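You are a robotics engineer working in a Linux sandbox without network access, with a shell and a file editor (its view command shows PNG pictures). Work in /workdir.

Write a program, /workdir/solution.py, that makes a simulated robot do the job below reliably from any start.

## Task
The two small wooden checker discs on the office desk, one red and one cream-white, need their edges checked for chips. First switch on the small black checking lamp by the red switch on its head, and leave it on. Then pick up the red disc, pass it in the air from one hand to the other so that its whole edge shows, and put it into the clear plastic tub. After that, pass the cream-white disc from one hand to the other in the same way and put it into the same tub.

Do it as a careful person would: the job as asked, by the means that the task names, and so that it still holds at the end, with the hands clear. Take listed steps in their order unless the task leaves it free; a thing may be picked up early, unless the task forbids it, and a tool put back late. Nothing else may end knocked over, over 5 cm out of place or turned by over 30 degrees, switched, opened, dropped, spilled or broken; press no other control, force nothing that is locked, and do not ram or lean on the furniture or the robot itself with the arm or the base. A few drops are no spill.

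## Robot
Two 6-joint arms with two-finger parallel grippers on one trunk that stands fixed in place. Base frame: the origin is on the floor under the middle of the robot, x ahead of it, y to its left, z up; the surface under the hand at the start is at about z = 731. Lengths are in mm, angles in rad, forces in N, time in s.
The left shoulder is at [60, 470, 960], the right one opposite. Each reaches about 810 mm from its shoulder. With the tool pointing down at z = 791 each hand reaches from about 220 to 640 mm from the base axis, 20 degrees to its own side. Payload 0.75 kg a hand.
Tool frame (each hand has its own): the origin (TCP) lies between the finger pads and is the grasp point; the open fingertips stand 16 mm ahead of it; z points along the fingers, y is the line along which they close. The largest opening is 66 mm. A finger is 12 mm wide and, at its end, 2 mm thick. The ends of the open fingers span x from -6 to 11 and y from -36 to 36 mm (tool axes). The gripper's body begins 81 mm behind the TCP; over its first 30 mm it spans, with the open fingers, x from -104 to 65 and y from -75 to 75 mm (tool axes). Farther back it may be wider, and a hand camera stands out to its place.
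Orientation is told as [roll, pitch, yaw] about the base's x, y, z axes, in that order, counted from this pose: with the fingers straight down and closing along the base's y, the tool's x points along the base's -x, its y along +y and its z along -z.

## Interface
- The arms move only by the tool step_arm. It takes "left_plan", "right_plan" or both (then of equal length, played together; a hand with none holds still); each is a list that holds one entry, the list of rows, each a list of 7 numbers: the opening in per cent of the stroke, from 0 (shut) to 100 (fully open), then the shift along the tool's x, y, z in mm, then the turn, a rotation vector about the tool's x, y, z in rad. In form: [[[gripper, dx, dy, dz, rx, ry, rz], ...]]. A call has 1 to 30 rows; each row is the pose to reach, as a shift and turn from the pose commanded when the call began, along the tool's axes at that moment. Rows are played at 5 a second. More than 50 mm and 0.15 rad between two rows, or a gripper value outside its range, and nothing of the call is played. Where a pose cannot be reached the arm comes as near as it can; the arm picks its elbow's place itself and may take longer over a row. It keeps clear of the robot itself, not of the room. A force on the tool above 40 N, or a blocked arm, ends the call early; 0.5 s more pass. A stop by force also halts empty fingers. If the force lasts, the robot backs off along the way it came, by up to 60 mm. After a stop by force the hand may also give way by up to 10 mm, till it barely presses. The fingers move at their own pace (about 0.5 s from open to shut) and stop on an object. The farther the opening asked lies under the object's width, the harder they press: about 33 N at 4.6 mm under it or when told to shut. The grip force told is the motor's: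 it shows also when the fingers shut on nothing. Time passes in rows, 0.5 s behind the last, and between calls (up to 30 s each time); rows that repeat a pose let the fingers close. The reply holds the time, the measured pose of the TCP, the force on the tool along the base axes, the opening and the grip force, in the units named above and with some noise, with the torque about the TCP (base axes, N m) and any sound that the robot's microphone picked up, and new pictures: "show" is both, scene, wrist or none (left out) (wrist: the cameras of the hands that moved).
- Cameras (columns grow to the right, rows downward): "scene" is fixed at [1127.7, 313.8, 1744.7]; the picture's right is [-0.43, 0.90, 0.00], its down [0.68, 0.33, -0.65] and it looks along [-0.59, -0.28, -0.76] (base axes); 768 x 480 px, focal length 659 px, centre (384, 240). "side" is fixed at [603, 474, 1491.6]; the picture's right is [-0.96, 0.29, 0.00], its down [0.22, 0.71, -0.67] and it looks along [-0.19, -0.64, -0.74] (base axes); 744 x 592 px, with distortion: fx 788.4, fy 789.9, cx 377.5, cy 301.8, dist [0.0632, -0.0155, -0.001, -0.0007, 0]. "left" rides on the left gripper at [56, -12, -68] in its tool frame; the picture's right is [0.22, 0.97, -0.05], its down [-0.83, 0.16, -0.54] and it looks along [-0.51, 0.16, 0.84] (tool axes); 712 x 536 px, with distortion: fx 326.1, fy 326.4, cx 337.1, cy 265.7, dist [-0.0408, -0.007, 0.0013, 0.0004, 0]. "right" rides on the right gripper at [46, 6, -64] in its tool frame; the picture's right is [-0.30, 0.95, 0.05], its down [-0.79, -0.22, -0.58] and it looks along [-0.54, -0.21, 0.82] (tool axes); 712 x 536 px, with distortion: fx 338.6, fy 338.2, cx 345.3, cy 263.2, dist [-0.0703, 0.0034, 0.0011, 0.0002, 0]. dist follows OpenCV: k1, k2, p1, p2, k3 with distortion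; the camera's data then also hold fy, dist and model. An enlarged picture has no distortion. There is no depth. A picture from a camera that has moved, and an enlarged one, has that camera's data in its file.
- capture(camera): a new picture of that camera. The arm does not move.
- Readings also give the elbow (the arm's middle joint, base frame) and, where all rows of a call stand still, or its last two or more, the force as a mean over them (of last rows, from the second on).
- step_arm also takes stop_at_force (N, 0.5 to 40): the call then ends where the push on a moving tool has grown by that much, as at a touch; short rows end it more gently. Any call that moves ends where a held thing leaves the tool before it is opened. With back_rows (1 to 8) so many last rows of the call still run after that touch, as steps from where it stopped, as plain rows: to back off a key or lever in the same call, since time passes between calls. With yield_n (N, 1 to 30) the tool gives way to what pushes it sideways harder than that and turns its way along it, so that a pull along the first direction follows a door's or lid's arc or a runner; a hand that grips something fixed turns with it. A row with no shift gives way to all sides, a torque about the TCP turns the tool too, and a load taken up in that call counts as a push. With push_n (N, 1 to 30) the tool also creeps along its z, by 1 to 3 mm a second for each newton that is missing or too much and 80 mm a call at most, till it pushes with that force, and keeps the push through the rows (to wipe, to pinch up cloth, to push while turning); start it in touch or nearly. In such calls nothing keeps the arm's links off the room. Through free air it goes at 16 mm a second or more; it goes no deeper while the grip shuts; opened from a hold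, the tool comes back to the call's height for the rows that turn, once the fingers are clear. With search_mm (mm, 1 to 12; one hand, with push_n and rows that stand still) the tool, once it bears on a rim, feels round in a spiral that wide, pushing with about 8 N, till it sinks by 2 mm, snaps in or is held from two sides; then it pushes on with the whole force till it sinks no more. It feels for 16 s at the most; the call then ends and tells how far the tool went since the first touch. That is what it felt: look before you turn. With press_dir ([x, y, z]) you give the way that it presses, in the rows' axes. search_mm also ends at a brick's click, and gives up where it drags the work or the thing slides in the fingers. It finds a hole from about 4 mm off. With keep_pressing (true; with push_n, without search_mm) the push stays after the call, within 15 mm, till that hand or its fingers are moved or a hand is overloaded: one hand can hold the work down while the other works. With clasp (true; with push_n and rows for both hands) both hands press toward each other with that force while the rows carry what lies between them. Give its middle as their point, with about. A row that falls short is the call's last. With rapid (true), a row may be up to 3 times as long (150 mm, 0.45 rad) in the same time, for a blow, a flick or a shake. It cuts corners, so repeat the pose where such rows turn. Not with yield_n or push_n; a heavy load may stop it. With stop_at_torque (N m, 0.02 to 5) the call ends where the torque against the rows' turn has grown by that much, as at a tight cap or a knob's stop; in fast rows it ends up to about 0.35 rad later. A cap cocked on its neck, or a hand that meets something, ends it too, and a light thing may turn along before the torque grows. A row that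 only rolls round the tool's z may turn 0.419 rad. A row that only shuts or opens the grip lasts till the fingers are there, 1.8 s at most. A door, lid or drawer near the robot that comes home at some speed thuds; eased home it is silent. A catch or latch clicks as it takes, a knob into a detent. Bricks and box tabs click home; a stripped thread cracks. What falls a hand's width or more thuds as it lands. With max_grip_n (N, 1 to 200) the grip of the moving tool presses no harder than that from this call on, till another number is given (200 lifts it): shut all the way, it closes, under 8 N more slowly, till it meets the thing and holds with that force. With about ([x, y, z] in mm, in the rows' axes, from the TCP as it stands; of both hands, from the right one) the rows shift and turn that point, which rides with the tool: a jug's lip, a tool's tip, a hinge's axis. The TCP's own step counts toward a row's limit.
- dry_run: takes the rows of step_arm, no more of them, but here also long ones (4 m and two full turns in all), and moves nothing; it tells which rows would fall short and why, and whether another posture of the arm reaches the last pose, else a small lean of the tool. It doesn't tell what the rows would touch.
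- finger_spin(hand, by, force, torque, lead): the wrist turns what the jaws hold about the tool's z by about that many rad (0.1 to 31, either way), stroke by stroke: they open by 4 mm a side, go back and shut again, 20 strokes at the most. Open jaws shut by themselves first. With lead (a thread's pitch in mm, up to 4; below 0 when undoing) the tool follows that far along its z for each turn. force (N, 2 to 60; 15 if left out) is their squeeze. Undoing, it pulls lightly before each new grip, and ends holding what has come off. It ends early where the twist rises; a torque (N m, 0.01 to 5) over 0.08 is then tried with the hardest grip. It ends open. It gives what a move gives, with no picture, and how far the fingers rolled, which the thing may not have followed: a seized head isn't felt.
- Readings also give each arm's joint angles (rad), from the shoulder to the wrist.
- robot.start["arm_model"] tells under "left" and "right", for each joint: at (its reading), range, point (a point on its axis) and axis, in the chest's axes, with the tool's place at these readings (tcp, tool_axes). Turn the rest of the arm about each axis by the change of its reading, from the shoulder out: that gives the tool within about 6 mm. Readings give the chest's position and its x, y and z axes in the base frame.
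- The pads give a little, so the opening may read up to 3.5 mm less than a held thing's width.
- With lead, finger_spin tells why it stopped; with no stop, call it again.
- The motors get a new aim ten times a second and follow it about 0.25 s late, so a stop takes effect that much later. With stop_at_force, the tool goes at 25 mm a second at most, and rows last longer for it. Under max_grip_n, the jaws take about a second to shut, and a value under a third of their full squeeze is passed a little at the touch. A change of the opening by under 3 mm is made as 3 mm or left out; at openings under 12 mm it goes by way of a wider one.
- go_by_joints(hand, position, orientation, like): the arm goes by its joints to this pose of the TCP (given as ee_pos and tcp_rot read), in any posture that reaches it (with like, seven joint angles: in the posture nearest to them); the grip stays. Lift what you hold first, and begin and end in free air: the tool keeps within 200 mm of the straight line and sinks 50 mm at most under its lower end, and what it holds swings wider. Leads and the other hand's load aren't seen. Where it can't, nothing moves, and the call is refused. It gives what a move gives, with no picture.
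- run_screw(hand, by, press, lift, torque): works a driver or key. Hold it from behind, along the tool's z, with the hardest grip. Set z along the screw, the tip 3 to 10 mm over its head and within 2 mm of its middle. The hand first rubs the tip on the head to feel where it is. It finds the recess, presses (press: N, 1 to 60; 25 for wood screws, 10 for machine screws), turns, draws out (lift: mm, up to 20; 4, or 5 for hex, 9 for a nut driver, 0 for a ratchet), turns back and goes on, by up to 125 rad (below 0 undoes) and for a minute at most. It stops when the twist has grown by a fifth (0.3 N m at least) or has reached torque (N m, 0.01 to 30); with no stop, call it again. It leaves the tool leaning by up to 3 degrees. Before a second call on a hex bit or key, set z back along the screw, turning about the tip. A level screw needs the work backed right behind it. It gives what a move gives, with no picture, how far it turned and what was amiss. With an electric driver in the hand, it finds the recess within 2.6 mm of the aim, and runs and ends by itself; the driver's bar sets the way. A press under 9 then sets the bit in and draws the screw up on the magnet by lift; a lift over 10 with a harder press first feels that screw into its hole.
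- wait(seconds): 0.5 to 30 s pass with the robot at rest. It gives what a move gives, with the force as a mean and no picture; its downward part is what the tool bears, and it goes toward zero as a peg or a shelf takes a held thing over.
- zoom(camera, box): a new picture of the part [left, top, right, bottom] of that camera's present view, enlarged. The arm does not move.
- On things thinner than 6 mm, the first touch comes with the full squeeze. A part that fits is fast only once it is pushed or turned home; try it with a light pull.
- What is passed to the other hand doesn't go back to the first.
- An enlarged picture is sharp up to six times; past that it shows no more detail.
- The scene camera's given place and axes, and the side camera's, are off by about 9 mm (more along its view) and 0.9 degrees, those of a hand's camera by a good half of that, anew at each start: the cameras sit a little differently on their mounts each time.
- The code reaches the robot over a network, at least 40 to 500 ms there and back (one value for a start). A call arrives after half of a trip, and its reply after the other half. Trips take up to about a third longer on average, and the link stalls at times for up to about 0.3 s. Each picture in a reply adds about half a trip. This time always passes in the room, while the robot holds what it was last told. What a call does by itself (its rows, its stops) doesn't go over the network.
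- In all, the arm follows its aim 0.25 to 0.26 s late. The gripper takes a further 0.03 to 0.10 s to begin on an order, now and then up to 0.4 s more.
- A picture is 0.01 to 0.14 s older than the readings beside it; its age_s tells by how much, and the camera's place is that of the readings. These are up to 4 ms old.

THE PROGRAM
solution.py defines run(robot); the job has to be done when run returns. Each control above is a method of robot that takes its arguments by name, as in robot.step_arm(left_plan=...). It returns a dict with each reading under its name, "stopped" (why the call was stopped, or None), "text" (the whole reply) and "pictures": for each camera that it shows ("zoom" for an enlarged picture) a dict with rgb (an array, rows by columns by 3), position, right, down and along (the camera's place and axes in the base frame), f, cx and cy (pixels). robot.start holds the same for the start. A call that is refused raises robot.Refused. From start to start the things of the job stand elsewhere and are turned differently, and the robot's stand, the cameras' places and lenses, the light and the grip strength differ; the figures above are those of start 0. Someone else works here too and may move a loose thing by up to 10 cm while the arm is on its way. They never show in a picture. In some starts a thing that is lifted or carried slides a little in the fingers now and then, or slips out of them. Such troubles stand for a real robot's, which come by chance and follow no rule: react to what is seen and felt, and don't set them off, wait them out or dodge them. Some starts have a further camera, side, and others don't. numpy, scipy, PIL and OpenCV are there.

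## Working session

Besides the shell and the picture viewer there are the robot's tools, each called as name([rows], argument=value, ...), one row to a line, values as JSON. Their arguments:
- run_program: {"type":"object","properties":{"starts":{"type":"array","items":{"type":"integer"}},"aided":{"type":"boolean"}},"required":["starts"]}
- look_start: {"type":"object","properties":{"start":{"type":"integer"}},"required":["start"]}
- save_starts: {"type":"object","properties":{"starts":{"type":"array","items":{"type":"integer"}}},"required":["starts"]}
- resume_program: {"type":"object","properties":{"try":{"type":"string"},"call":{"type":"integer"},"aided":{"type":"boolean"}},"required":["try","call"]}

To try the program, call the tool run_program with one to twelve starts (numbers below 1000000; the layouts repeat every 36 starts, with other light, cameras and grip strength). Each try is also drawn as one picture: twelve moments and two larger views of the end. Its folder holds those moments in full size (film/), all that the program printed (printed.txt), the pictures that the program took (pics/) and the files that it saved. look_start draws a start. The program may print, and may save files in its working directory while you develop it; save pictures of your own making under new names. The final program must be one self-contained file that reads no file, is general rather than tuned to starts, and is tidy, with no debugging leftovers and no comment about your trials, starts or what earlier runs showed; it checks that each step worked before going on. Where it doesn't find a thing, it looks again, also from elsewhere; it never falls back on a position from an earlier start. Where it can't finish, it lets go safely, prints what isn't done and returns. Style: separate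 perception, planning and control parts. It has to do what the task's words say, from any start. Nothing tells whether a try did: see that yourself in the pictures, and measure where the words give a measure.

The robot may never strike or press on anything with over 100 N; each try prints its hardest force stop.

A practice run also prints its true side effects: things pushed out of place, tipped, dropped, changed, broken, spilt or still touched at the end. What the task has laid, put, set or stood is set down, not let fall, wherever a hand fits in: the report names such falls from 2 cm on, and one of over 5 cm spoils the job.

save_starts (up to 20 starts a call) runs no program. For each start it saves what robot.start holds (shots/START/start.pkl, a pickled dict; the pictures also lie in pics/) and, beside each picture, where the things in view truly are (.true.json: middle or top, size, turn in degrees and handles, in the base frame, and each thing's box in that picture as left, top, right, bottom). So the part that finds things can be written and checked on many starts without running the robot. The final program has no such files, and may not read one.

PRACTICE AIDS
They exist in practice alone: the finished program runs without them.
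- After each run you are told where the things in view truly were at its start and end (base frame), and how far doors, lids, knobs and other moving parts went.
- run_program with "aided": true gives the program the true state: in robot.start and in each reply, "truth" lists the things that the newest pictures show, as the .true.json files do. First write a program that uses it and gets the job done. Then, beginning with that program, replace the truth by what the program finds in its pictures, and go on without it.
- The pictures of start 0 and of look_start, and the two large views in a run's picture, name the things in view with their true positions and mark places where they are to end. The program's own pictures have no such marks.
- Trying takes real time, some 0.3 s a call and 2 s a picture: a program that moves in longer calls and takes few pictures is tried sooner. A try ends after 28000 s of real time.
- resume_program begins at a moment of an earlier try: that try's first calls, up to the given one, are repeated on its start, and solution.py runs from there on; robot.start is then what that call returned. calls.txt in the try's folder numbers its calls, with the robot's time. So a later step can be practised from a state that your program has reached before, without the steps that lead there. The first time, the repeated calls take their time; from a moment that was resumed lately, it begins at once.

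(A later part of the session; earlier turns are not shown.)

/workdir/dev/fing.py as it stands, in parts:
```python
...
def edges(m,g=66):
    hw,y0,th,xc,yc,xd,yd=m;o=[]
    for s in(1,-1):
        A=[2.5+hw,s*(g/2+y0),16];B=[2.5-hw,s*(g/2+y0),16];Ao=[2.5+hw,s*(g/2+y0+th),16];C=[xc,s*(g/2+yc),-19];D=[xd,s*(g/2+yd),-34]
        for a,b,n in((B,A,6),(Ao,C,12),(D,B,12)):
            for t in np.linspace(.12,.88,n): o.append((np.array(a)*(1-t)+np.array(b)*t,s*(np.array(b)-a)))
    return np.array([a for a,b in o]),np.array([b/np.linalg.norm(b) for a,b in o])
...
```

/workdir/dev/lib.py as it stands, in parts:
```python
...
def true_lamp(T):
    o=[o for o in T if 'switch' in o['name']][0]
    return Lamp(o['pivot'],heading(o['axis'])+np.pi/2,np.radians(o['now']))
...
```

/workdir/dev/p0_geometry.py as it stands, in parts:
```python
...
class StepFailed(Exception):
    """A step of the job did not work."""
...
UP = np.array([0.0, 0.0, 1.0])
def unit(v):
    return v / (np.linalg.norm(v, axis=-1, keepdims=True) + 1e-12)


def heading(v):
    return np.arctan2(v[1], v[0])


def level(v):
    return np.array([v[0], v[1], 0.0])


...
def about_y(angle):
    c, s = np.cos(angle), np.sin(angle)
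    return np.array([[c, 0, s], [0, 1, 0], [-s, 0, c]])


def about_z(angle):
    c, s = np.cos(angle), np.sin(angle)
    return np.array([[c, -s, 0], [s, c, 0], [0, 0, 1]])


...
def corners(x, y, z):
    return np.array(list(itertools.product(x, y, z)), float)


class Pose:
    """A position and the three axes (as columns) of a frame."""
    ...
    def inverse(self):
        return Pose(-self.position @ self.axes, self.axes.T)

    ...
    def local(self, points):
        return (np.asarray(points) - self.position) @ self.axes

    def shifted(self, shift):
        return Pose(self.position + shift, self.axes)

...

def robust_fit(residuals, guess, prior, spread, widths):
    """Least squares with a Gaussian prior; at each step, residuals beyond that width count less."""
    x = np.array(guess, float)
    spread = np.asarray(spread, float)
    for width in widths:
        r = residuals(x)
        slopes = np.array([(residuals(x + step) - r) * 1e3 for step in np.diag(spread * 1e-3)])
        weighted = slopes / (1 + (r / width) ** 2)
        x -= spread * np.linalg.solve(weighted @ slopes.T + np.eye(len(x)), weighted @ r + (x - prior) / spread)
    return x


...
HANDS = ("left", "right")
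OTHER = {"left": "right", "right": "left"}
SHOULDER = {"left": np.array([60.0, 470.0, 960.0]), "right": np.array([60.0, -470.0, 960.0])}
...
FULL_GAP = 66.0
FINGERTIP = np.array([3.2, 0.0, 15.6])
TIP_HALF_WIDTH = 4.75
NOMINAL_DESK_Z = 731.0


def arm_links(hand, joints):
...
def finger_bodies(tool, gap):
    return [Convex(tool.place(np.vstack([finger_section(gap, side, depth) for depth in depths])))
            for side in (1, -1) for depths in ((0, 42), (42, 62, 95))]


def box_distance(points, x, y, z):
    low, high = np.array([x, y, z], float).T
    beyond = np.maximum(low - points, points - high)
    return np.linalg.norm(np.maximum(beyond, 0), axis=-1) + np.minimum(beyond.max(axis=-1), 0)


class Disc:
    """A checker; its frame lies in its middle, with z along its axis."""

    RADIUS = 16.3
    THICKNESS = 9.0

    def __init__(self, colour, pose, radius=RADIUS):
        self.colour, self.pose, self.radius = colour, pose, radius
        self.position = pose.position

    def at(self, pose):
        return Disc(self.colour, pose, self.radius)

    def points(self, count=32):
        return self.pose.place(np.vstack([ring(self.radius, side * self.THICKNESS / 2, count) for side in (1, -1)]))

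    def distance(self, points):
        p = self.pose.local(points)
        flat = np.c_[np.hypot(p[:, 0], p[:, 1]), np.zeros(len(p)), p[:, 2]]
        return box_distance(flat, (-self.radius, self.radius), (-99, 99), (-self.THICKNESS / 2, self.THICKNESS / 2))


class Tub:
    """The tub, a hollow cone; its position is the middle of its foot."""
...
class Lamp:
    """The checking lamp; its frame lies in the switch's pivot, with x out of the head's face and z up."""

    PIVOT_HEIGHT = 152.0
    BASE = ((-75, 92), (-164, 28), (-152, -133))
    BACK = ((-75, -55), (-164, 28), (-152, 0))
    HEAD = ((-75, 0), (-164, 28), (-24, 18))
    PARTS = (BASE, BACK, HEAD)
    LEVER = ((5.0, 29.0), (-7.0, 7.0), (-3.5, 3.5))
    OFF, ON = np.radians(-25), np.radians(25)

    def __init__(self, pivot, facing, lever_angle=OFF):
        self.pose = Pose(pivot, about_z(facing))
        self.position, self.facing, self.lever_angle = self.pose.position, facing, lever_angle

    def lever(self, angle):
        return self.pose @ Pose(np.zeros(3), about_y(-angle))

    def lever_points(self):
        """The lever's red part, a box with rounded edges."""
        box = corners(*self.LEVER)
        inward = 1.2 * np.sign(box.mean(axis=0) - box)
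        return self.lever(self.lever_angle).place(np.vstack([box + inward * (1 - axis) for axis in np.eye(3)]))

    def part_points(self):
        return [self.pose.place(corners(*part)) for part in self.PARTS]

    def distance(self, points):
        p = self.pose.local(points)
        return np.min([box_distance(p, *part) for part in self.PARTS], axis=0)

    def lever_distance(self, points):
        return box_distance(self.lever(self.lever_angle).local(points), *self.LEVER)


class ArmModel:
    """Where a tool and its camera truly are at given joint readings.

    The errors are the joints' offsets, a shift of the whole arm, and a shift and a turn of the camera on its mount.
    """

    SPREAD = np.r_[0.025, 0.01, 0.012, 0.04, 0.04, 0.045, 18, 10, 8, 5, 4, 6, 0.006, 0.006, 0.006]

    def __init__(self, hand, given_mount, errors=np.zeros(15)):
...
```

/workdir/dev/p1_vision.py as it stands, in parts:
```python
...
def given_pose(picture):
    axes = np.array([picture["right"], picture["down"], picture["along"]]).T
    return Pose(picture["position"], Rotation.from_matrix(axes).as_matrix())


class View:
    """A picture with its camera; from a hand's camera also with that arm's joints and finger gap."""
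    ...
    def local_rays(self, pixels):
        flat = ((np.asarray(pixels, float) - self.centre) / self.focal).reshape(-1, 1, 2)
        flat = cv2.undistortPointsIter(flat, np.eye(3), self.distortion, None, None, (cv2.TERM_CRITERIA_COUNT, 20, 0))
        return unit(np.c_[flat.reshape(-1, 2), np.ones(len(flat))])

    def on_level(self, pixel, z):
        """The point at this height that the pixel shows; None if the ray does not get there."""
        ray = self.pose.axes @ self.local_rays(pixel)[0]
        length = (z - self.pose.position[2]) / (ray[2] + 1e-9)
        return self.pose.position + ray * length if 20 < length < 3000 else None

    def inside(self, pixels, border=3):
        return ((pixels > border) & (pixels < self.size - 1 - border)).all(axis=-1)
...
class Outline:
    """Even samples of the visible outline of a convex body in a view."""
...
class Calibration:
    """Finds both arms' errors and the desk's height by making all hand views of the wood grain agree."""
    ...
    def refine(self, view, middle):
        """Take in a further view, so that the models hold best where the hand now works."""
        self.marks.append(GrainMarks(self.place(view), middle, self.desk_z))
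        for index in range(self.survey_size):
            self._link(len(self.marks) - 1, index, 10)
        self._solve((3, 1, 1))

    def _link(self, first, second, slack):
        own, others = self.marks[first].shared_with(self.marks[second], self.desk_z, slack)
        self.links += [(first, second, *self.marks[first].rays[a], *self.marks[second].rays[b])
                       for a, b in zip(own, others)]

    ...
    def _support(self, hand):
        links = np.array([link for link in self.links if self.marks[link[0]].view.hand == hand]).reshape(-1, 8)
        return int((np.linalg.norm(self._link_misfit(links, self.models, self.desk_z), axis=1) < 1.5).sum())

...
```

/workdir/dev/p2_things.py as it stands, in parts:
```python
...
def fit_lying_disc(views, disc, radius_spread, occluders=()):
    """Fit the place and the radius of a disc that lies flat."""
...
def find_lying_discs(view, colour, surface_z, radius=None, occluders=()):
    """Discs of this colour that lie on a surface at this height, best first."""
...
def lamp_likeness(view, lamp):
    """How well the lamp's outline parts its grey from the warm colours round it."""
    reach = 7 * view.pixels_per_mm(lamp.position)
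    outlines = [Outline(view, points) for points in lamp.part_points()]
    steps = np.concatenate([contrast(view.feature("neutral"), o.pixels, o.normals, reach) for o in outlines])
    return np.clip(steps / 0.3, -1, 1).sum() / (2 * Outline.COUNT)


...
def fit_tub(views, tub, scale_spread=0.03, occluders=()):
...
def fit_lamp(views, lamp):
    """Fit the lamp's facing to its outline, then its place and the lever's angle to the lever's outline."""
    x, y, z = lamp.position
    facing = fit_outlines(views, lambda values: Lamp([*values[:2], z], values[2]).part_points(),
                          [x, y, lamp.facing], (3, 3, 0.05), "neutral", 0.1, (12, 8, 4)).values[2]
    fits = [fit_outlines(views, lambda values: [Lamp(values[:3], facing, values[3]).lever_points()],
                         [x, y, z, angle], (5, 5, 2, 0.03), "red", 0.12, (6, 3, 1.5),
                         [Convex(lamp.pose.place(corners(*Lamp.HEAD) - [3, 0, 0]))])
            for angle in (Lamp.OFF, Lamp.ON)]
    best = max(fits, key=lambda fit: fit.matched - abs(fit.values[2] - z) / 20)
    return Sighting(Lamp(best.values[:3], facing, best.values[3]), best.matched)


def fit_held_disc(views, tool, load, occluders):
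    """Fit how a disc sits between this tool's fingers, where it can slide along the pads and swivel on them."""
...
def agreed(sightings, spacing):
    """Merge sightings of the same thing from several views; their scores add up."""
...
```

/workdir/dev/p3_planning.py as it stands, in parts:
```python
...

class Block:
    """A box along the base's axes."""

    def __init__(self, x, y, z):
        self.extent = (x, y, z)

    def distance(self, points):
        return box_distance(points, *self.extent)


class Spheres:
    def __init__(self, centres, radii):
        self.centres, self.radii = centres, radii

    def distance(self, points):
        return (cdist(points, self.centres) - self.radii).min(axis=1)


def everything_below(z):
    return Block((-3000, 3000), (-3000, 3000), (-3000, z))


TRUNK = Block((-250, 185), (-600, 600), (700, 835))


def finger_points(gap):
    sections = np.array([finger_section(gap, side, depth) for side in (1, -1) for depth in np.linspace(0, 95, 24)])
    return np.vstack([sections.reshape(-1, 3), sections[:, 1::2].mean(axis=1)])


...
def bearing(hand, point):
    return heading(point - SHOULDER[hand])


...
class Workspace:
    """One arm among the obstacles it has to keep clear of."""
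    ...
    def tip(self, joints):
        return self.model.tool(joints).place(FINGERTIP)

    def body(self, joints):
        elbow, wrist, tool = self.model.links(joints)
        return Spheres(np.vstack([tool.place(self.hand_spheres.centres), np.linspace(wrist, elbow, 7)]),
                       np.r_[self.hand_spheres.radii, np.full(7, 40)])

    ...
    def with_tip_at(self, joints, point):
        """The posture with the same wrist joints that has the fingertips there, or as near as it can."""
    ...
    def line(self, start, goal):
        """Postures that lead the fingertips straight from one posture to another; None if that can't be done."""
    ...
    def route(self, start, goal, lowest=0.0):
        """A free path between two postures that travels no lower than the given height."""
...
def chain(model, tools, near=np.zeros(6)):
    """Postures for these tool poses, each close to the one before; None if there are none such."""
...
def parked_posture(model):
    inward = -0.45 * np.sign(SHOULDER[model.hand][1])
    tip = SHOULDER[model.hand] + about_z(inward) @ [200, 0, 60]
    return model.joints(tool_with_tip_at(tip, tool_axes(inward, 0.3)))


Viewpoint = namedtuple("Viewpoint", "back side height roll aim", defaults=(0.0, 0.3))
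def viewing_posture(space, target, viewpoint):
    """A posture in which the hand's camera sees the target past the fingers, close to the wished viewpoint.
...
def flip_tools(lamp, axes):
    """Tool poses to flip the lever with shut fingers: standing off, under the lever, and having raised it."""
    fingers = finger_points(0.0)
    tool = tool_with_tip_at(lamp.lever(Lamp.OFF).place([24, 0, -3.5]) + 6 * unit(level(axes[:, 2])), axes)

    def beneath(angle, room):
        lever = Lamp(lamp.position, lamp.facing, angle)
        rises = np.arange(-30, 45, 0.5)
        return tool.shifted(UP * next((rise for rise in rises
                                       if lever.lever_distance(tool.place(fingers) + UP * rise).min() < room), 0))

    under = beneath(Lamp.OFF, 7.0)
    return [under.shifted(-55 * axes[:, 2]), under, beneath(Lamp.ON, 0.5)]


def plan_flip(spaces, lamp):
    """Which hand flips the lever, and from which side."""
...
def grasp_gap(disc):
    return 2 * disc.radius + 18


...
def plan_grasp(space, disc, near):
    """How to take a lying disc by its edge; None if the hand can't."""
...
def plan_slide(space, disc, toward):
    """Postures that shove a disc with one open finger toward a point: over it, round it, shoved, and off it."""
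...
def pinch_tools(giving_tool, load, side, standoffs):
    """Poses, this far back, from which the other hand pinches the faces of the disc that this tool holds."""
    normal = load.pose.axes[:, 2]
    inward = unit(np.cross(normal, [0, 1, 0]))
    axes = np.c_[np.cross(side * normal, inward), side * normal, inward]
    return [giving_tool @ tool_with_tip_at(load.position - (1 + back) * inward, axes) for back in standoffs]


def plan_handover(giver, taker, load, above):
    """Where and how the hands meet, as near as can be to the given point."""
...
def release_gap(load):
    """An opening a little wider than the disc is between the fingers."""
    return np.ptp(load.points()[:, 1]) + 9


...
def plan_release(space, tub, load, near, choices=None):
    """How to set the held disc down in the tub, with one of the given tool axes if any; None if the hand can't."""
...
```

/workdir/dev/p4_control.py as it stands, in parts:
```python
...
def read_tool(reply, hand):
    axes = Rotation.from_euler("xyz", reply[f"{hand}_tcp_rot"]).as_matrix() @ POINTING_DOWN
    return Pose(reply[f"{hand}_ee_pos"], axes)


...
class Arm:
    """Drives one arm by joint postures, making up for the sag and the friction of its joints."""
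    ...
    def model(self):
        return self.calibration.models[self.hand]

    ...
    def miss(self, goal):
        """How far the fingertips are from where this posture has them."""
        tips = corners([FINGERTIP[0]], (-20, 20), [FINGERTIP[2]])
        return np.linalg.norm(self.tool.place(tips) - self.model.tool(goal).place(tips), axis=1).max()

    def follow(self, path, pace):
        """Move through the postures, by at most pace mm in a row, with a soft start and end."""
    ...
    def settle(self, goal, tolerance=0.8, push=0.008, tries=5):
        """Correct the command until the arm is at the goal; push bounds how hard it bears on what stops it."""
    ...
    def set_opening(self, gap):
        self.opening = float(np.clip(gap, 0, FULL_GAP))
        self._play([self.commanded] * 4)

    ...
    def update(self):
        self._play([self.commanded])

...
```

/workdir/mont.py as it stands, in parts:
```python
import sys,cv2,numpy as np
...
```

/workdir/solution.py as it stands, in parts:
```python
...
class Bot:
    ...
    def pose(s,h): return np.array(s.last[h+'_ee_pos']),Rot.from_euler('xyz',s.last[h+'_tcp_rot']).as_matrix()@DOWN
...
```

```bash
cd /workdir && python3 - <<'EOF'
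p='dev/p0_geometry.py';s=open(p).read()
a=s.index("def box_distance");b=s.index("class Disc:")
bd=s[a:b];s=s[:a]+s[b:]
s=s.replace("def robust_fit(",bd+'''class Block:
    """A box with these extents along the axes of a frame."""

    def __init__(self, x, y, z, pose=Pose(np.zeros(3))):
        self.extent, self.pose = (x, y, z), pose

    def points(self):
        return self.pose.place(corners(*self.extent))

    def distance(self, points):
        return box_distance(self.pose.local(points), *self.extent)


class Spheres:
    """A body that a set of spheres covers."""

    def __init__(self, centres, radii):
        self.centres, self.radii = centres, radii

    def distance(self, points):
        return (cdist(points, self.centres) - self.radii).min(axis=1)


def robust_fit(''')
a=s.index("    def __init__(self, pivot, facing");b=s.index("class ArmModel")
s=s[:a]+'''    def __init__(self, pivot, facing, lever_angle=OFF):
        self.pose = Pose(pivot, about_z(facing))
        self.position, self.facing, self.lever_angle = self.pose.position, facing, lever_angle
        self.parts = [Block(*extent, self.pose) for extent in (self.BASE, self.BACK, self.HEAD)]
        self.lever = Block(*self.LEVER, self.pose @ Pose(np.zeros(3), about_y(-lever_angle)))

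    def lever_points(self):
        """The lever's red part, a box with rounded edges."""
        box = corners(*self.LEVER)
        inward = 1.2 * np.sign(box.mean(axis=0) - box)
        return self.lever.pose.place(np.vstack([box + inward * (1 - axis) for axis in np.eye(3)]))

    def distance(self, points):
        return np.min([block.distance(points) for block in (*self.parts, self.lever)], axis=0)


class Desk:
    """The desk's top, without the spot where the fingers have to go down to it."""

    def __init__(self, z, spot=None):
        self.z, self.spot = z, spot

    def distance(self, points):
        if self.spot is None:
            return points[:, 2] - self.z
        return np.where(np.linalg.norm((points - self.spot)[:, :2], axis=1) < 60, np.inf, points[:, 2] - self.z)


'''+s[b:]
s=s.replace("    PARTS = (BASE, BACK, HEAD)\n","")
s=s.replace("NOMINAL_DESK_Z = 731.0\n","NOMINAL_DESK_Z = 731.0\nTRUNK = Block((-250, 185), (-600, 600), (700, 835))\n")
open(p,'w').write(s)
p='dev/p2_things.py';s=open(p).read()
s=s.replace("[Outline(view, points) for points in lamp.part_points()]","[Outline(view, part.points()) for part in lamp.parts]")
s=s.replace("lambda values: Lamp([*values[:2], z], values[2]).part_points(),","lambda values: [part.points() for part in Lamp([*values[:2], z], values[2]).parts],")
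open(p,'w').write(s)
p='dev/p3_planning.py';s=open(p).read()
a=s.index("class Block");b=s.index("def finger_points");s=s[:a]+s[b:]
s=s.replace("lamp.lever(Lamp.OFF).place([24, 0, -3.5])","lamp.lever.pose.place([24, 0, -3.5])")
s=s.replace("lever = Lamp(lamp.position, lamp.facing, angle)","lever = Lamp(lamp.position, lamp.facing, angle).lever").replace("lever.lever_distance(","lever.distance(")
open(p,'w').write(s)
EOF
cat >> dev/p4_control.py <<'EOF'
class Station:
    """Both arms together with what is known of the things round them; moves them without collisions."""

    TRAVEL_HEIGHT = 205.0

    def __init__(self, robot):
        self.robot = robot
        self.calibration = Calibration({hand: read_tool(robot.start, hand).inverse()
                                        @ given_pose(robot.start["pictures"][hand]) for hand in HANDS})
        self.arms = {hand: Arm(robot, hand, self.calibration) for hand in HANDS}
        self.things = {}

    @property
    def desk_z(self):
        return self.calibration.desk_z

    def space(self, hand, gap=None, at=None, alone=False):
        """A hand's workspace; the thing that it works at, and with alone the other arm, are no obstacles."""
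        arm, other = self.arms[hand], self.arms[OTHER[hand]]
        obstacles = [TRUNK, *(thing for name, thing in self.things.items() if name != at)]
        if "lamp" not in self.things:
            obstacles.append(Desk(self.desk_z + Lamp.PIVOT_HEIGHT + 20))
        elif at == "lamp":
            obstacles += [Desk(self.desk_z), *self.things[at].parts]
        else:
            obstacles.append(Desk(self.desk_z, self.things[at].position if at else None))
        if not alone:
            obstacles.append(Workspace(other.model, other.gap, []).body(other.joints))
        return Workspace(arm.model, arm.gap if gap is None else gap, obstacles, arm.load)

    def travel(self, hand, goal, height=None):
        """Go to a posture; unless a height over the desk is given, long ways lead over all that stands on it."""
        arm, space = self.arms[hand], self.space(hand)
        if height is None:
            way = np.linalg.norm(level(space.tip(goal) - space.tip(arm.joints)))
            height = self.TRAVEL_HEIGHT if way > 150 else 0.0
        arm.follow(space.route(arm.joints, goal, self.desk_z + height), Arm.STEADY if arm.load else Arm.FAST)

    def glide(self, hand, goal, pace=Arm.GENTLE):
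        """Go straight to a posture close by."""
        arm = self.arms[hand]
        arm.follow(self.space(hand).line(arm.joints, goal) or [goal], pace)

    def draw_back(self, hand, length, rise=0.0):
        """Pull the hand back along its fingers, and up."""
        arm = self.arms[hand]
        shift = rise * UP - length * arm.tool.axes[:, 2]
        goal = arm.model.joints(arm.tool.shifted(shift), arm.joints)
        if goal is None or np.abs(goal - arm.joints).max() > 1.0:
            goal = self.space(hand).with_tip_at(arm.joints, arm.tool.place(FINGERTIP) + shift)
        self.glide(hand, goal, 1.5 * Arm.GENTLE)

    def park(self, hand):
        goal = parked_posture(self.arms[hand].model)
        if self.arms[hand].miss(goal) > 40:
            self.travel(hand, goal)

    def look(self, hand, target, viewpoint):
        """Views of the target from about this viewpoint: one, or none if the hand can't get there."""
        goal = viewing_posture(self.space(hand), target, viewpoint)
        if goal is None:
            return []
        self.travel(hand, goal)
        return [self.arms[hand].view()]

    def overviews(self, fresh=True):
        """Views of the fixed cameras, new or from the start."""
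        cameras = [name for name in self.robot.start["pictures"] if name not in HANDS]
        return [View((self.robot.capture(camera=name) if fresh else self.robot.start)["pictures"][name])
                for name in cameras]


EOF
cat > dev/p5_job.py <<'EOF'
# ======================================================================================
# The job
# ======================================================================================

COLOURS = ("red", "white")
FINDERS = {
    "lamp": find_lamps,
    "red": lambda view, desk_z: find_lying_discs(view, "red", desk_z),
    "white": lambda view, desk_z: find_lying_discs(view, "white", desk_z),
    "tub": find_tubs,
}
SURE_SCORE = {"lamp": 0.9, "red": 1.6, "white": 1.6, "tub": 1.35}
SURVEY = (Viewpoint(260, 0, 290, -0.9), Viewpoint(120, 90, 320, -0.4), Viewpoint(170, 0, 250),
          Viewpoint(120, -90, 320, 0.4), Viewpoint(300, 0, 250, 0.9))


def nearer_hand(point):
    return min(HANDS, key=lambda hand: np.linalg.norm(point - SHOULDER[hand]))


def need(plan, what):
    if plan is None:
        raise StepFailed(f"found no way to {what}")
    return plan


class Job:
    def __init__(self, robot):
        self.station = Station(robot)
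        self.arms, self.things = self.station.arms, self.station.things
        self.passed = set()

    # ---- finding the things ----

    def sightings(self, name, views, spacing):
        return agreed([s for view in views for s in FINDERS[name](view, self.station.desk_z)], spacing)

    def recognise(self, name, views):
        """Take note of the thing if several hand views agree on it."""
        found = self.sightings(name, views, 14)
        if not found or found[0].score < SURE_SCORE[name]:
            return False
        thing = found[0].thing
        if name == "lamp":
            self.things[name] = fit_lamp(views, thing).thing
        elif name == "tub":
            self.things[name] = fit_tub(views, thing).thing
        else:
            self.things[name] = fit_lying_disc(views, thing, 1.5).thing
        return True

    def search(self, name, hints=()):
        """Look for a thing from high up: at the hints, where the fixed cameras now suggest, and then all over."""
        def places():
            yield from hints
            for hand in HANDS:
                if not self.arms[hand].load:
                    self.station.park(hand)
            yield from (s.thing.position for s in self.sightings(name, self.station.overviews(), 60)[:3])
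            yield from corners((400, 650), (0, -300, 300, 620), [self.station.desk_z])

        for place in places():
            hand = nearer_hand(place)
            self.station.park(OTHER[hand])
            views = [view for side in (70, -70) for view in self.station.look(hand, place, Viewpoint(200, side, 340))]
            if self.recognise(name, views):
                return self.things[name]
        raise StepFailed(f"cannot find the {name}")

    def survey(self):
        """Calibrate both arms over the desk, and find all the things."""
        station = self.station
        overviews = station.overviews(fresh=False)
        guesses = {name: [s.thing for s in self.sightings(name, overviews, 60)[:2]] for name in FINDERS}
        if guesses["lamp"]:
            self.things["lamp"] = guesses["lamp"][0]
        discs = guesses["red"][:1]
        discs += [disc for disc in guesses["white"] if discs and np.linalg.norm(disc.position - discs[0].position) < 400][:1]
        middle = np.mean([disc.position for disc in discs] + [[480, 0, station.desk_z]], axis=0)
        views = []
        for hand in HANDS[::-1]:
            station.park(OTHER[hand])
            views += [view for viewpoint in SURVEY for view in station.look(hand, middle, viewpoint)]
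        if min(station.calibration.survey(views, middle).values()) < 60:
            raise StepFailed("cannot calibrate the arms")
        for name in FINDERS:
            if name == "tub" or not self.recognise(name, views):
                self.search(name, [thing.position for thing in guesses[name]])

    # ---- the lamp ----

    def inspect_lever(self, hand, standoff):
        """Find the lever anew from two places in front of it."""
        arm, views = self.arms[hand], []
        tool = arm.model.tool(standoff)
        aside = self.station.space(hand).with_tip_at(standoff, tool.place(FINGERTIP - [0, 0, 50]) + 50 * UP)
        for goal in (aside, standoff):
            self.station.travel(hand, goal)
            views.append(arm.view())
        lamp, matched = fit_lamp(views, self.things["lamp"])
        if matched < 0.5:
            raise StepFailed("cannot make out the lamp's switch")
        self.things["lamp"] = lamp
        return lamp

    def switch_on_lamp(self):
        station = self.station
        flip = need(plan_flip([station.space(hand, 0.0, "lamp", alone=True) for hand in HANDS], self.things["lamp"]),
                    "reach the lamp's switch")
        arm = self.arms[flip.hand]
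        station.park(OTHER[flip.hand])
        lamp = self.inspect_lever(flip.hand, flip.postures[0])
        standoff, under, raised = need(chain(arm.model, flip_tools(lamp, flip.axes), arm.joints), "flip the switch")
        arm.set_opening(0)
        station.glide(flip.hand, under)
        arm.settle(under, 1.5)
        station.glide(flip.hand, raised, 4)
        arm.settle(raised, 2.0, push=0.05)
        station.glide(flip.hand, under)
        station.glide(flip.hand, standoff)
        arm.set_opening(FULL_GAP)
        if self.inspect_lever(flip.hand, standoff).lever_angle < 0:
            raise StepFailed("the switch did not flip")

    # ---- picking up ----

    def sight_disc(self, colour, view):
        """Note where the view shows the lying disc; tells how far that is from where it was thought to be."""
        known = self.things[colour]
        for disc, _ in find_lying_discs(view, colour, self.station.desk_z, known.radius):
            self.things[colour] = disc
            return np.linalg.norm(disc.position - known.position)
        return None

    def reach_round(self, colour, hand, planner):
        """Put the open fingers round the lying disc as the planner says; None if it finds no way."""
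        station, arm = self.station, self.arms[hand]
        for _ in range(5):
            disc = self.things[colour]
            plan = planner(station.space(hand, grasp_gap(disc), colour, alone=True), disc)
            if plan is None:
                return None
            if arm.miss(plan.postures[0]) < 8:
                station.glide(hand, plan.postures[1])
                arm.settle(plan.postures[1])
                return plan
            station.park(OTHER[hand])
            arm.opening = grasp_gap(disc)
            station.travel(hand, plan.postures[0])
            view = arm.view()
            station.calibration.refine(view, disc.position)
            if self.sight_disc(colour, view) is None:
                self.search(colour, [disc.position])
        raise StepFailed(f"cannot get over the {colour} disc")

    def pick_up(self, colour, hand):
        """Take the disc by its edge; where it is out of this hand's reach, the other one first shoves it nearer."""
        station, arm, other = self.station, self.arms[hand], OTHER[hand]
        for _ in range(8):
            if self.reach_round(colour, hand, lambda space, disc: plan_grasp(space, disc, arm.joints)):
                break
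            slide = need(self.reach_round(colour, other, lambda space, disc: plan_slide(space, disc, SHOULDER[hand])),
                         f"reach the {colour} disc")
            for joints in slide.postures[2:]:
                self.arms[other].follow([joints], Arm.GENTLE)
        disc = self.things[colour]
        arm.view()
        arm.set_opening(0)
        if abs(arm.gap + 1.5 - 2 * disc.radius) > 4:
            raise StepFailed(f"the fingers missed the {colour} disc")
        held = arm.tool.inverse() @ disc.pose
        arm.load = disc.at(held.shifted([0, -held.position[1], 0]))
        del self.things[colour]
        station.draw_back(hand, 15, 45)

    # ---- passing on ----

    def measure_load(self, holder, hands):
        arm = self.arms[holder]
        views = [self.arms[hand].view() for hand in hands]
        fingers = [body for other in self.arms.values() for body in finger_bodies(other.tool, other.gap)]
        load, matched = fit_held_disc(views, arm.tool, arm.load, fingers)
        if matched > 0.5:
            arm.load = load

    def pass_over(self, giver):
        station, taker = self.station, OTHER[giver]
        giving, taking = self.arms[giver], self.arms[taker]
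        plan = need(plan_handover(station.space(giver, alone=True), station.space(taker, 36, alone=True), giving.load,
                                  station.calibration.bare_desk() + 85 * UP), "bring the hands together")
        station.travel(giver, plan.giving, 60)
        taking.opening = 36
        station.travel(taker, plan.taking)
        for standoff in (28, 0):
            self.measure_load(giver, HANDS)
            goal = need(chain(taking.model, pinch_tools(giving.tool, giving.load, plan.side, [standoff]), taking.joints),
                        "take the disc over")[0]
            station.glide(taker, goal)
            taking.settle(goal, 1.0)
        self.measure_load(giver, HANDS)
        taking.set_opening(0)
        if not 3.5 < taking.gap < 14:
            raise StepFailed("the second hand missed the disc")
        load = giving.load.at(taking.tool.inverse() @ giving.tool @ giving.load.pose)
        giving.set_opening(grasp_gap(load))
        giving.load, taking.load = None, load
        station.draw_back(giver, 70)
        self.measure_load(taker, HANDS)
        station.park(giver)

    # ---- putting down ----

    def put_in_tub(self, hand):
        station, arm = self.station, self.arms[hand]
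        choices = None
        for _ in range(5):
            tub = self.things["tub"]
            plan = need(plan_release(station.space(hand, release_gap(arm.load), "tub"), tub, arm.load, arm.joints, choices),
                        "reach into the tub")
            if choices and arm.miss(plan.postures[0]) < 25:
                break
            station.travel(hand, plan.postures[0], tub.height + 35)
            view = arm.view()
            self.things["tub"], score = fit_tub([view], tub, 0.002)
            choices = [plan.axes]
            if score < 0.6:
                self.search("tub", [tub.position])
                choices = None
        for joints in plan.postures:
            station.glide(hand, joints)
            arm.settle(joints, 1.5, tries=2)
        arm.view()
        arm.set_opening(release_gap(arm.load))
        arm.load = None
        for joints in plan.postures[1::-1]:
            station.glide(hand, joints)
        arm.opening = FULL_GAP
        station.look(hand, self.things["tub"].position, Viewpoint(50, 0, 230))

    def run(self):
        self.survey()
        self.switch_on_lamp()
        taker = nearer_hand(self.things["tub"].position)
        for colour in COLOURS:
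            self.pick_up(colour, OTHER[taker])
            self.pass_over(OTHER[taker])
            self.put_in_tub(taker)
        for hand in HANDS:
            self.station.park(hand)


def run(robot):
    Job(robot).run()
EOF
python3 - <<'EOF'
p='dev/p1_vision.py';s=open(p).read()
s=s.replace('''    def _link(self, first, second, slack):''','''    def bare_desk(self):
        """The middle of the stretch of bare desk that the survey saw."""
        spots = [self.marks[link[0]].view.on_level_along(np.array(link[2:5]), self.desk_z)
                 for link in self.links if link[0] < self.survey_size]
        return np.median([spot for spot in spots if spot is not None], axis=0)

    def _link(self, first, second, slack):''')
s=s.replace('''    def on_level(self, pixel, z):
        """The point at this height that the pixel shows; None if the ray does not get there."""
        ray = self.pose.axes @ self.local_rays(pixel)[0]
''','''    def on_level(self, pixel, z):
        """The point at this height that the pixel shows; None if the ray does not get there."""
        return self.on_level_along(self.local_rays(pixel)[0], z)

    def on_level_along(self, local_ray, z):
        ray = self.pose.axes @ local_ray
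''')
s=s.replace('''        links = np.array([link for link in self.links if self.marks[link[0]].view.hand == hand]).reshape(-1, 8)''','''        links = np.array([link for link in self.links
                          if hand in (self.marks[link[0]].view.hand, self.marks[link[1]].view.hand)]).reshape(-1, 8)''')
open(p,'w').write(s)
EOF
cat > dev/harness.py <<'EOF'


# ---------------- development harness (not part of the final program) ----------------
import pickle as _pickle, traceback as _tb, time as _time, copy as _copy, sys as _sys
np.set_printoptions(precision=1, suppress=True, linewidth=220)
_LOG, _NOTES, _ST = [], [], {"call": 0, "clock": 0, "truth": None}
def _note(*a): _NOTES.append("%3d %5.1f " % (_ST["call"], _ST["clock"]) + " ".join(str(x) for x in a))
def _plain(x):
    if isinstance(x, View):
        d = {k: v for k, v in x.__dict__.items() if k not in ("_features",)}
        return ("@", "View", _plain(d))
    if isinstance(x, tuple) and hasattr(x, "_fields"): return ("@t", type(x).__name__, [_plain(v) for v in x])
    if isinstance(x, (list, tuple)): return [_plain(v) for v in x]
    if isinstance(x, dict): return {k: _plain(v) for k, v in x.items()}
    if callable(x): return None
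    if type(x).__name__ in globals() and hasattr(x, "__dict__"): return ("@", type(x).__name__, _plain(x.__dict__))
    return x
def _short(x):
    if isinstance(x, list): return "[" + ", ".join(_short(v) for v in x[:3]) + "]"
    if isinstance(x, Sighting): return "%.2f %s" % (x.score, _short(x.thing))
    if isinstance(x, Disc): return "%s %s r%.1f n%s" % (x.colour, x.position, x.radius, np.round(100 * x.pose.axes[:, 2]).astype(int))
    if isinstance(x, Tub): return "tub %s s%.3f" % (x.position, x.scale)
    if isinstance(x, Lamp): return "lamp %s f%.1f a%.1f" % (x.position, np.degrees(x.facing), np.degrees(x.lever_angle))
    if hasattr(x, "_fields") and hasattr(x, "axes"):
        return "%s az%.0f tilt%.0f yz%.2f q%s" % (getattr(x, "hand", ""), np.degrees(heading(x.axes[:, 2])), np.degrees(np.arccos(-x.axes[2, 2])), x.axes[2, 1], np.round(np.degrees(x.postures[1])).astype(int))
    if isinstance(x, float): return "%.2f" % x
    return str(x)[:150].replace("\n", " ")
def _spy(name, quiet=False):
    f = globals()[name]
    def g(*a, **k):
        depth = _ST.get("depth", 0); _ST["depth"] = depth + 1; t = _time.process_time()
        try: r = f(*a, **k)
        finally: _ST["depth"] = depth
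        if depth == 0:
            _LOG.append((name, _ST["call"], _plain(a), _plain(k), _plain(r), _ST["truth"]))
            if not quiet or r: _note("  #%d" % (len(_LOG) - 1), name, _short(r), "(%.1fs)" % (_time.process_time() - t))
        return r
    globals()[name] = g
    for k, v in FINDERS.items():
        if v is f: FINDERS[k] = g
for _n in list(globals()):
    if _n.startswith(("find_", "fit_", "plan_")) and _n not in ("find_edges", "fit_outlines"): _spy(_n, _n.startswith("find_"))
def _trace(cls, name, after=None):
    f = getattr(cls, name)
    def g(self, *a, **k):
        if after is None: _note(">", name, *[x for x in a if isinstance(x, str)])
        r = f(self, *a, **k)
        if after: _note("  " + name, after(self, r, *a, **k))
        return r
    setattr(cls, name, g)
for _c in [c for n, c in globals().items() if n in ("Job", "Scout", "Hands", "Handling")]:
    for _n, _f in list(vars(_c).items()):
        if callable(_f) and not _n.startswith("__") and _n != "sightings": _trace(_c, _n)
def _err(s, goal): return "%s miss %.1f d%s dq%s tip%s" % (s.hand, s.miss(goal), s.tool.place(FINGERTIP) - s.model.tool(goal).place(FINGERTIP), 1000 * (s.joints - goal), s.tool.place(FINGERTIP) - s.calibration.desk_z * UP) + " F%s" % _ST.get(s.hand)
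_trace(Arm, "follow", lambda s, r, path, *a, **k: _err(s, path[-1]))
_trace(Arm, "settle", lambda s, r, goal, *a, **k: _err(s, goal))
_trace(Arm, "set_opening", lambda s, r, g, *a, **k: "%s %.1f -> %.1f" % (s.hand, g, s.gap))
_trace(Calibration, "survey", lambda s, r, v, m: (_LOG.append(("survey", _ST["call"], _plain([v, m, s.models]), {}, r, _ST["truth"])), "#%d %s desk %.1f" % (len(_LOG) - 1, r, s.desk_z))[1])
_trace(Calibration, "refine", lambda s, r, v, m: "links %d desk %.1f" % (sum(l[0] == len(s.marks) - 1 for l in s.links), s.desk_z))
class _Robot:
    def __init__(s, r): s.r, s.start, s.Refused = r, r.start, r.Refused
    def __getattr__(s, name):
        def g(**k):
            r = getattr(s.r, name)(**k); _ST["call"] += 1; _ST["clock"] = r.get("clock", _ST["clock"])
            if r.get("pictures"): _ST["truth"] = r.get("truth")
            for h in HANDS:
                if h + "_contact_force" in r: _ST[h] = np.round(r[h + "_contact_force"]).astype(int)
            head = r["text"].split("clock:")[0].strip()
            if r["stopped"] or len(head) > 70: _note("!!", r["stopped"], "|", head[:400].replace("\n", " "))
            return r
        return g
_run = run
def run(robot):
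    try: _run(_Robot(robot))
    except Exception:
        print(_tb.format_exc()[-700:]); _note(_tb.format_exc())
    open("notes.txt", "w").write("\n".join(_NOTES) + "\n"); _pickle.dump(_LOG, open("log.pkl", "wb"))
    print("calls", _ST["call"], "clock", _ST["clock"])
EOF
cat > build.sh <<'EOF'
#!/bin/bash
cd /workdir; cat dev/p[0-9]_*.py > solution.py
[ "$1" = final ] || cat dev/harness.py $1 >> solution.py
python3 -c "import solution"
EOF
chmod +x build.sh; ./build.sh
cat >> dev/lib.py <<'EOF'
def revive(x):
    if isinstance(x,tuple) and len(x)==3 and isinstance(x[0],str) and x[0]=='@':
        o=object.__new__(globals()[x[1]]);o.__dict__.update(revive(x[2]))
        if x[1]=='View':o._features={}
        if x[1]=='Tub':o=Tub(o.position,o.scale)
        if x[1]=='Lamp':o=Lamp(o.position,o.facing,o.lever_angle)
        return o
    if isinstance(x,tuple) and len(x)==3 and isinstance(x[0],str) and x[0]=='@t':
        try:return globals()[x[1]](*revive(x[2]))
        except Exception:return revive(x[2])
    if isinstance(x,(list,tuple)):return [revive(v) for v in x]
    if isinstance(x,dict):return {k:revive(v) for k,v in x.items()}
    return x
import glob
def loadlog(pat):
    return revive(pickle.load(open(sorted(glob.glob(f'/workdir/runs/{pat}/log.pkl'))[-1],'rb')))
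EOF
cat > dev/t9.py <<'EOF'
# planning on the true layouts
exec(open('dev/lib.py').read())
class R: pass
for i in map(int,sys.argv[1:]):
    r=R();r.start=pickle.load(open(f'shots/{i}/start.pkl','rb'));T=json.load(open(f'shots/{i}/pics/000_scene.true.json'))['things']
    st=Station(r);ch=[o for o in T if o['name']=='checker'];tb=[o for o in T if 'tub' in o['name']][0]
    st.calibration.desk_z=z=ch[0]['foot_top_z'][0]
    st.things.update(lamp=true_lamp(T),tub=Tub([*tb['centre'][:2],z],tb['size'][2]/66.3),**{c:Disc(c,Pose([*o['centre'][:2],z+4.5]),o['size'][0]/2) for c,o in zip(COLOURS,ch)})
    def fol(self,path,pace): self.joints=path[-1]
    Arm.follow=fol
    def d(p,h,pt): return 'None' if p is None else '%d/%d'%((np.degrees(heading(p.axes[:,2])-pt)+180)%360-180,round(np.degrees(np.arccos(-p.axes[2,2]))))
    o=f'{i}:';t=time.time()
    try:
        mid=np.mean([st.things[c].position for c in COLOURS]+[[480,0,z]],0)
        for h in HANDS[::-1]:
            st.park(OTHER[h]);n=0
            for vp in SURVEY:
                g=viewing_posture(st.space(h),mid,vp)
                if g is not None: st.travel(h,g);n+=1
            o+=f' {n}'
        L=st.things['lamp'];f=plan_flip([st.space(h,0.,'lamp',True) for h in HANDS],L);o+=' flip '+f.hand[0]+d(f,f.hand,L.facing+np.pi)+' e%.2f'%f.postures[1][2]
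        st.park(OTHER[f.hand]);st.travel(f.hand,f.postures[0]);st.park(f.hand)
        for c in COLOURS:
            for k in range(6):
                D=st.things[c];g=plan_grasp(st.space('right',grasp_gap(D),c,True),D,st.arms['right'].joints)
                if g:break
                s=plan_slide(st.space('left',grasp_gap(D),c,True),D,SHOULDER['right']);o+=' slide '+d(s,0,bearing('left',D.position))
                m=st.arms['left'].model;mv=level(m.tool(s.postures[2]).position-m.tool(s.postures[1]).position);st.things[c]=D.at(D.pose.shifted(mv-9*unit(mv)))
            o+=f' | {c} '+d(g,0,bearing('right',D.position));st.travel('right',g.postures[0]);A,B=st.arms['right'],st.arms['left']
            A.load=D.at(A.model.tool(g.postures[1]).inverse()@D.pose);del st.things[c];A.gap=2*D.radius
            p=plan_handover(st.space('right',alone=True),st.space('left',36,alone=True),A.load,np.r_[mid[:2],z+85]);st.travel('right',p.giving,60);B.gap=36;st.travel('left',p.taking)
            B.joints=chain(B.model,pinch_tools(A.tool,A.load,p.side,[0]),B.joints)[0];B.load=D.at(B.tool.inverse()@A.tool@A.load.pose);A.load=None;B.gap=9
            o+=' ho%d'%np.linalg.norm(level(B.tool.position-mid));st.draw_back('right',70);st.park('right')
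            tub=st.things['tub'];p=plan_release(st.space('left',release_gap(B.load),'tub'),tub,B.load,B.joints)
            o+=' rel '+d(p,0,bearing('left',tub.position))+' y%.2f drop%d'%(p.axes[2,1],B.model.tool(p.postures[2]).place(B.load.points())[:,2].min()-tub.floor_z+.5)
            st.travel('left',p.postures[0],tub.height+35);B.load=None;st.park('left')
    except Exception as e:
        import traceback;o+=' EXC '+traceback.format_exc()[-200:]
    print(o,'%.0fs'%(time.time()-t),flush=True)
EOF
python3 dev/t9.py 0 2 7 21
```

```text
0: 5 5 flip r45/95 e1.29 | red 0/30 ho10 rel 0/28 y0.00 drop17 | white 0/30 ho10 rel 0/28 y0.00 drop17 8s
2: 5 5 flip l0/95 e2.29 | red 0/30 ho21 rel 0/20 y0.34 drop2 | white 0/45 ho21 rel 0/20 y0.34 drop2 15s
7: 5 5 flip l0/85 e1.00 | red 0/30 ho36 rel 0/28 y0.00 drop12 | white 0/35 ho36 rel 0/28 y0.00 drop12 7s
21: 5 5 flip l30/85 e2.28 | red 0/30 ho5 rel 0/20 y-0.34 drop2 slide None EXC n-m.tool(s.postures[1]).position);st.things[c]=D.at(D.pose.shifted(mv-9*unit(mv)))
                                            ^^^^^^^^^^
AttributeError: 'NoneType' object has no attribute 'postures'
 7s
```

run_program(starts=[0], aided=true)

```text
start 0: the program ran to its end; ended at 83 s after 39 calls; force stops 1, the hardest at 40 N; side effects: none; picture: runs/007_start0/film.png
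truly, at the start (base frame, mm): bill lamp switch middle [610.0, -124.0, 877.0], turned to -25.0 degrees (shut -25.0, open 25.0); checker middle [450.0, -137.0, 736.0], turned 31.0 degrees; clear deli tub middle [620.0, 86.0, 764.0], turned -90.0 degrees; checker middle [411.0, -204.0, 736.0], turned 41.0 degrees
truly, at the end (base frame, mm): bill lamp switch middle [610.0, -124.0, 877.0], turned to -24.8 degrees (shut -25.0, open 25.0); checker middle [450.0, -137.0, 736.0], turned 31.0 degrees; clear deli tub middle [620.0, 86.0, 764.0], turned -90.0 degrees; checker middle [411.0, -204.0, 736.0], turned 41.0 degrees; desk phone nine key middle [867.0, 72.0, 775.0], slid to -0.0 (shut 0.0, open 2.0); desk phone zero key middle [888.0, 91.0, 769.0], slid to -0.0 (shut 0.0, open 2.0); desk phone middle [922.0, 48.0, 774.0], turned 179.0 degrees; hose fitting middle [735.0, -479.0, 903.0], turned -80.0 degrees; fountain nozzle middle [746.0, -471.0, 758.0], turned 142.0 degrees; top office desk drawer middle [391.0, -355.0, 600.0], slid to 0.0 (shut 0.0, open 525.0); handset middle [984.0, 53.0, 797.0], turned 179.0 degrees; third left spares cabinet drawer middle [761.0, -512.0, 833.0], slid to 0.0 (shut 0.0, open 125.0); second left spares cabinet drawer middle [761.0, -512.0, 906.0], slid to 0.0 (shut 0.0, open 125.0); hose fitting middle [762.0, -514.0, 903.0], turned -83.0 degrees; bottom left spares cabinet drawer middle [761.0, -512.0, 760.0], slid to 0.0 (shut 0.0, open 125.0); top left spares cabinet drawer middle [761.0, -512.0, 979.0], slid to 0.0 (shut 0.0, open 125.0)
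truly, parts that move: bill lamp switch turns from -25 (shut) to 25 (open) degrees: -25 at the start, -25 to -24.8 on the way, -24.8 at the end; top office desk drawer slides from 0 (shut) to 525 (open) mm: 0 at the start, 0 to 0 on the way, 0 at the end; top second spares cabinet drawer slides from 0 (shut) to 125 (open) mm: 0 at the start, 0 to 0 on the way, 0 at the end; top left spares cabinet drawer slides from 0 (shut) to 125 (open) mm: 0 at the start, 0 to 0 on the way, 0 at the end; second second spares cabinet drawer slides from 0 (shut) to 125 (open) mm: 0 at the start, 0 to 0 on the way, 0 at the end; second left spares cabinet drawer slides from 0 (shut) to 125 (open) mm: 0 at the start, 0 to 0 on the way, 0 at the end; top third spares cabinet drawer slides from 0 (shut) to 125 (open) mm: 0 at the start, 0 to 0 on the way, 0 at the end; top right spares cabinet drawer slides from 0 (shut) to 125 (open) mm: 0 at the start, 0 to 0 on the way, 0 at the end
^^^
  File "solution.py", line 1374, in glide
    arm.follow(self.space(hand).line(arm.joints, goal) or [goal], pace)
    ~~~~~~~~~~^^^^^^^^^^^^^^^^^^^^^^^^^^^^^^^^^^^^^^^^^^^^^^^^^^^^^^^^^
  File "solution.py", line 1704, in g
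    r = f(self, *a, **k)
  File "solution.py", line 1274, in follow
    self._play(commands + commands[-1:])
    ~~~~~~~~~~^^^^^^^^^^^^^^^^^^^^^^^^^^
  File "solution.py", line 1325, in _play
    raise StepFailed(f"the {self.hand} arm stopped: {reply['stopped']}")
<run_path>.StepFailed: the right arm stopped: stopped in row 8 (right hand): the force on the tool passed its limit at 40 N (the readings are from after the stop); the commanded pose is now the measured one

calls 39 clock 82.7
```

```bash
cd /workdir && grep -v "find_" runs/007_start0/notes.txt | cut -c1-170 | head -50; wc -l dev/p*.py; python3 mont.py /tmp/a.png 5 400 $(ls runs/007_start0/pics/*.png | grep -v 000_)
```

```text
  0   0.0 > run
  0   0.0 > survey
  1   4.2   follow left miss 3.1 d[-1.7  0.1  2.4] dq[ -8.3 -14.4   1.   11.    2.5  -8. ] tip[238.4 383.1 291.4] F[ 6 -6  7]
  2   8.7   follow right miss 4.9 d[ 0.5 -0.   4.7] dq[ 3.7 -9.9 -2.9 -9.6  5.6 12.9] tip[ 304.8 -226.4  241.3] F[ 7 12  2]
  4  12.2   follow right miss 8.9 d[-0.2  0.6  8.9] dq[  2.7 -16.4  -3.6  -3.6   1.3  -1.5] tip[ 347.7 -103.3  257. ] F[-10 -17  -6]
  6  15.5   follow right miss 7.5 d[0.5 1.  7.4] dq[  2.  -15.7  -2.2  -2.8   1.1   3.2] tip[ 375.4 -179.4  195.8] F[12 12  0]
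  8  18.9   follow right miss 8.9 d[0.8 0.4 8.8] dq[ -0.7 -14.2  -7.5   2.    3.2  -1.4] tip[ 447.1 -212.6  252.5] F[-19  -7  -5]
 10  22.6   follow right miss 4.7 d[0.8 1.2 4.3] dq[-0.1 -8.8 -4.6  3.1  4.3  0.7] tip[ 294.4 -270.6  204.2] F[13  2  0]
 12  26.1   follow right miss 2.1 d[0.6 0.6 1.9] dq[-4.9 -7.8  0.3  6.5 -6.4 -5.6] tip[ 240.7 -382.4  290.9] F[ 3  0 -8]
 13  29.3   follow left miss 10.8 d[-0.6  0.1 10.6] dq[ -1.5 -18.7  -4.9   3.1  10.2   1.9] tip[363.4  70.9 237.4] F[-9 10  0]
 15  32.6   follow left miss 11.8 d[ 0.1  0.1 11.8] dq[ -1.4 -22.    2.1   3.6  -4.7   3.9] tip[438.4  69.8 265.5] F[-18  13  -6]
 17  35.8   follow left miss 13.7 d[ 1.   0.4 13.6] dq[ -2.2 -21.4  -3.4   1.4   6.    3. ] tip[405.4 -17.8 202.6] F[-13  19  -4]
 19  38.9   follow left miss 12.2 d[-0.8 -0.  12.1] dq[  2.8 -22.7   2.4  -4.6  -4.2   6.8] tip[310.1 -22.2 274.9] F[  9 -24   3]
 21  42.2   follow left miss 10.4 d[-0.9 -0.3 10.2] dq[  3.8 -20.9  -2.    0.3   7.6  -1.7] tip[317.7  63.4 221.6] F[  6 -14   0]
 22  43.0   survey #8 {'left': 362, 'right': 157} desk 729.6
 22  43.0 > recognise lamp
 22  43.0   #19 fit_lamp 0.95 lamp [ 616.9 -137.3  883.6] f128.8 a-27.1 (0.2s)
 22  43.0 > recognise red
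 22  43.0   #30 fit_lying_disc 1.00 red [ 448.5 -138.9  734.1] r16.4 n[  0   0 100] (0.0s)
 22  43.0 > recognise white
 22  43.0   #41 fit_lying_disc 0.99 white [ 408.9 -204.9  734.1] r16.9 n[  0   0 100] (0.0s)
 22  43.0 > search tub
 23  54.5   follow left miss 10.6 d[-1.   0.9 10.3] dq[ -6.5 -18.4   0.8  14.5   2.5  -3.9] tip[544.8 215.9 278.3] F[-20   8  -7]
 25  57.4   follow left miss 7.8 d[-1.1  0.8  7.5] dq[ -2.5 -17.3   4.9   7.3  -2.   -3.1] tip[483.4 128.8 278.4] F[-16  17  -9]
 26  58.2 > recognise tub
 26  58.2   #44 fit_tub 1.00 tub [618.4  85.6 729.6] s1.048 (0.0s)
 26  58.2 > switch_on_lamp
 26  58.2   #45 plan_flip right az-6 tilt95 yz0.00 q[ 48  61  74  59 -70 -37] (0.2s)
 27  62.2   follow left miss 2.7 d[-1.2  0.4  2.3] dq[-11.  -12.9   0.6  11.7   1.6  -8.7] tip[238.9 383.4 292.6] F[ 7 -6  7]
 27  62.2 > inspect_lever right
 28  67.3   follow right miss 12.0 d[ 2.3  1.7 11.3] dq[ -1.2 -17.4 -10.3   5.7   3.4  -7.1] tip[ 508.8 -109.6  175.5] F[ -6 -11   7]
 30  70.0   follow right miss 13.6 d[ 1.9  2.5 12.9] dq[ -0.2 -21.4  -3.4   0.8   3.3  -3.7] tip[ 557.9 -114.2  131.5] F[-10 -12   8]
 31  70.8   #46 fit_lamp 0.99 lamp [ 615.  -138.7  884.5] f125.0 a-27.7 (0.0s)
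 32  72.8   set_opening right 0.0 -> 0.0
 33  75.6   follow right miss 16.9 d[-4.2 11.5 11.3] dq[ 17.1 -18.6  -3.6   4.3   6.8  -2.9] tip[ 605.5 -111.8  135.4] F[-19 -12   7]
 38  80.6   settle right miss 6.8 d[-1.4  3.6  5.5] dq[ 5.5 -7.7 -0.3 -1.6 -1.9 -3.3] tip[ 608.3 -119.6  129.6] F[1 6 4]
 39  82.7 !! stopped in row 8 (right hand): the force on the tool passed its limit at 40 N (the readings are from after the stop); the commanded pose is now the measured 
 39  82.7 Traceback (most recent call last):
  File "solution.py", line 1731, in run
    try: _run(_Robot(robot))
         ~~~~^^^^^^^^^^^^^^^
  File "solution.py", line 1657, in run
    Job(robot).run()
    ~~~~~~~~~~~~~~^^
  File "solution.py", line 1704, in g
    r = f(self, *a, **k)
  File "solution.py", line 1646, in run
    self.switch_on_lamp()
    ~~~~~~~~~~~~~~~~~~~^^
  File "solution.py", line 1704, in g
  349 dev/p0_geometry.py
  346 dev/p1_vision.py
  186 dev/p2_things.py
  324 dev/p3_planning.py
  199 dev/p4_control.py
  253 dev/p5_job.py
 1657 total
```

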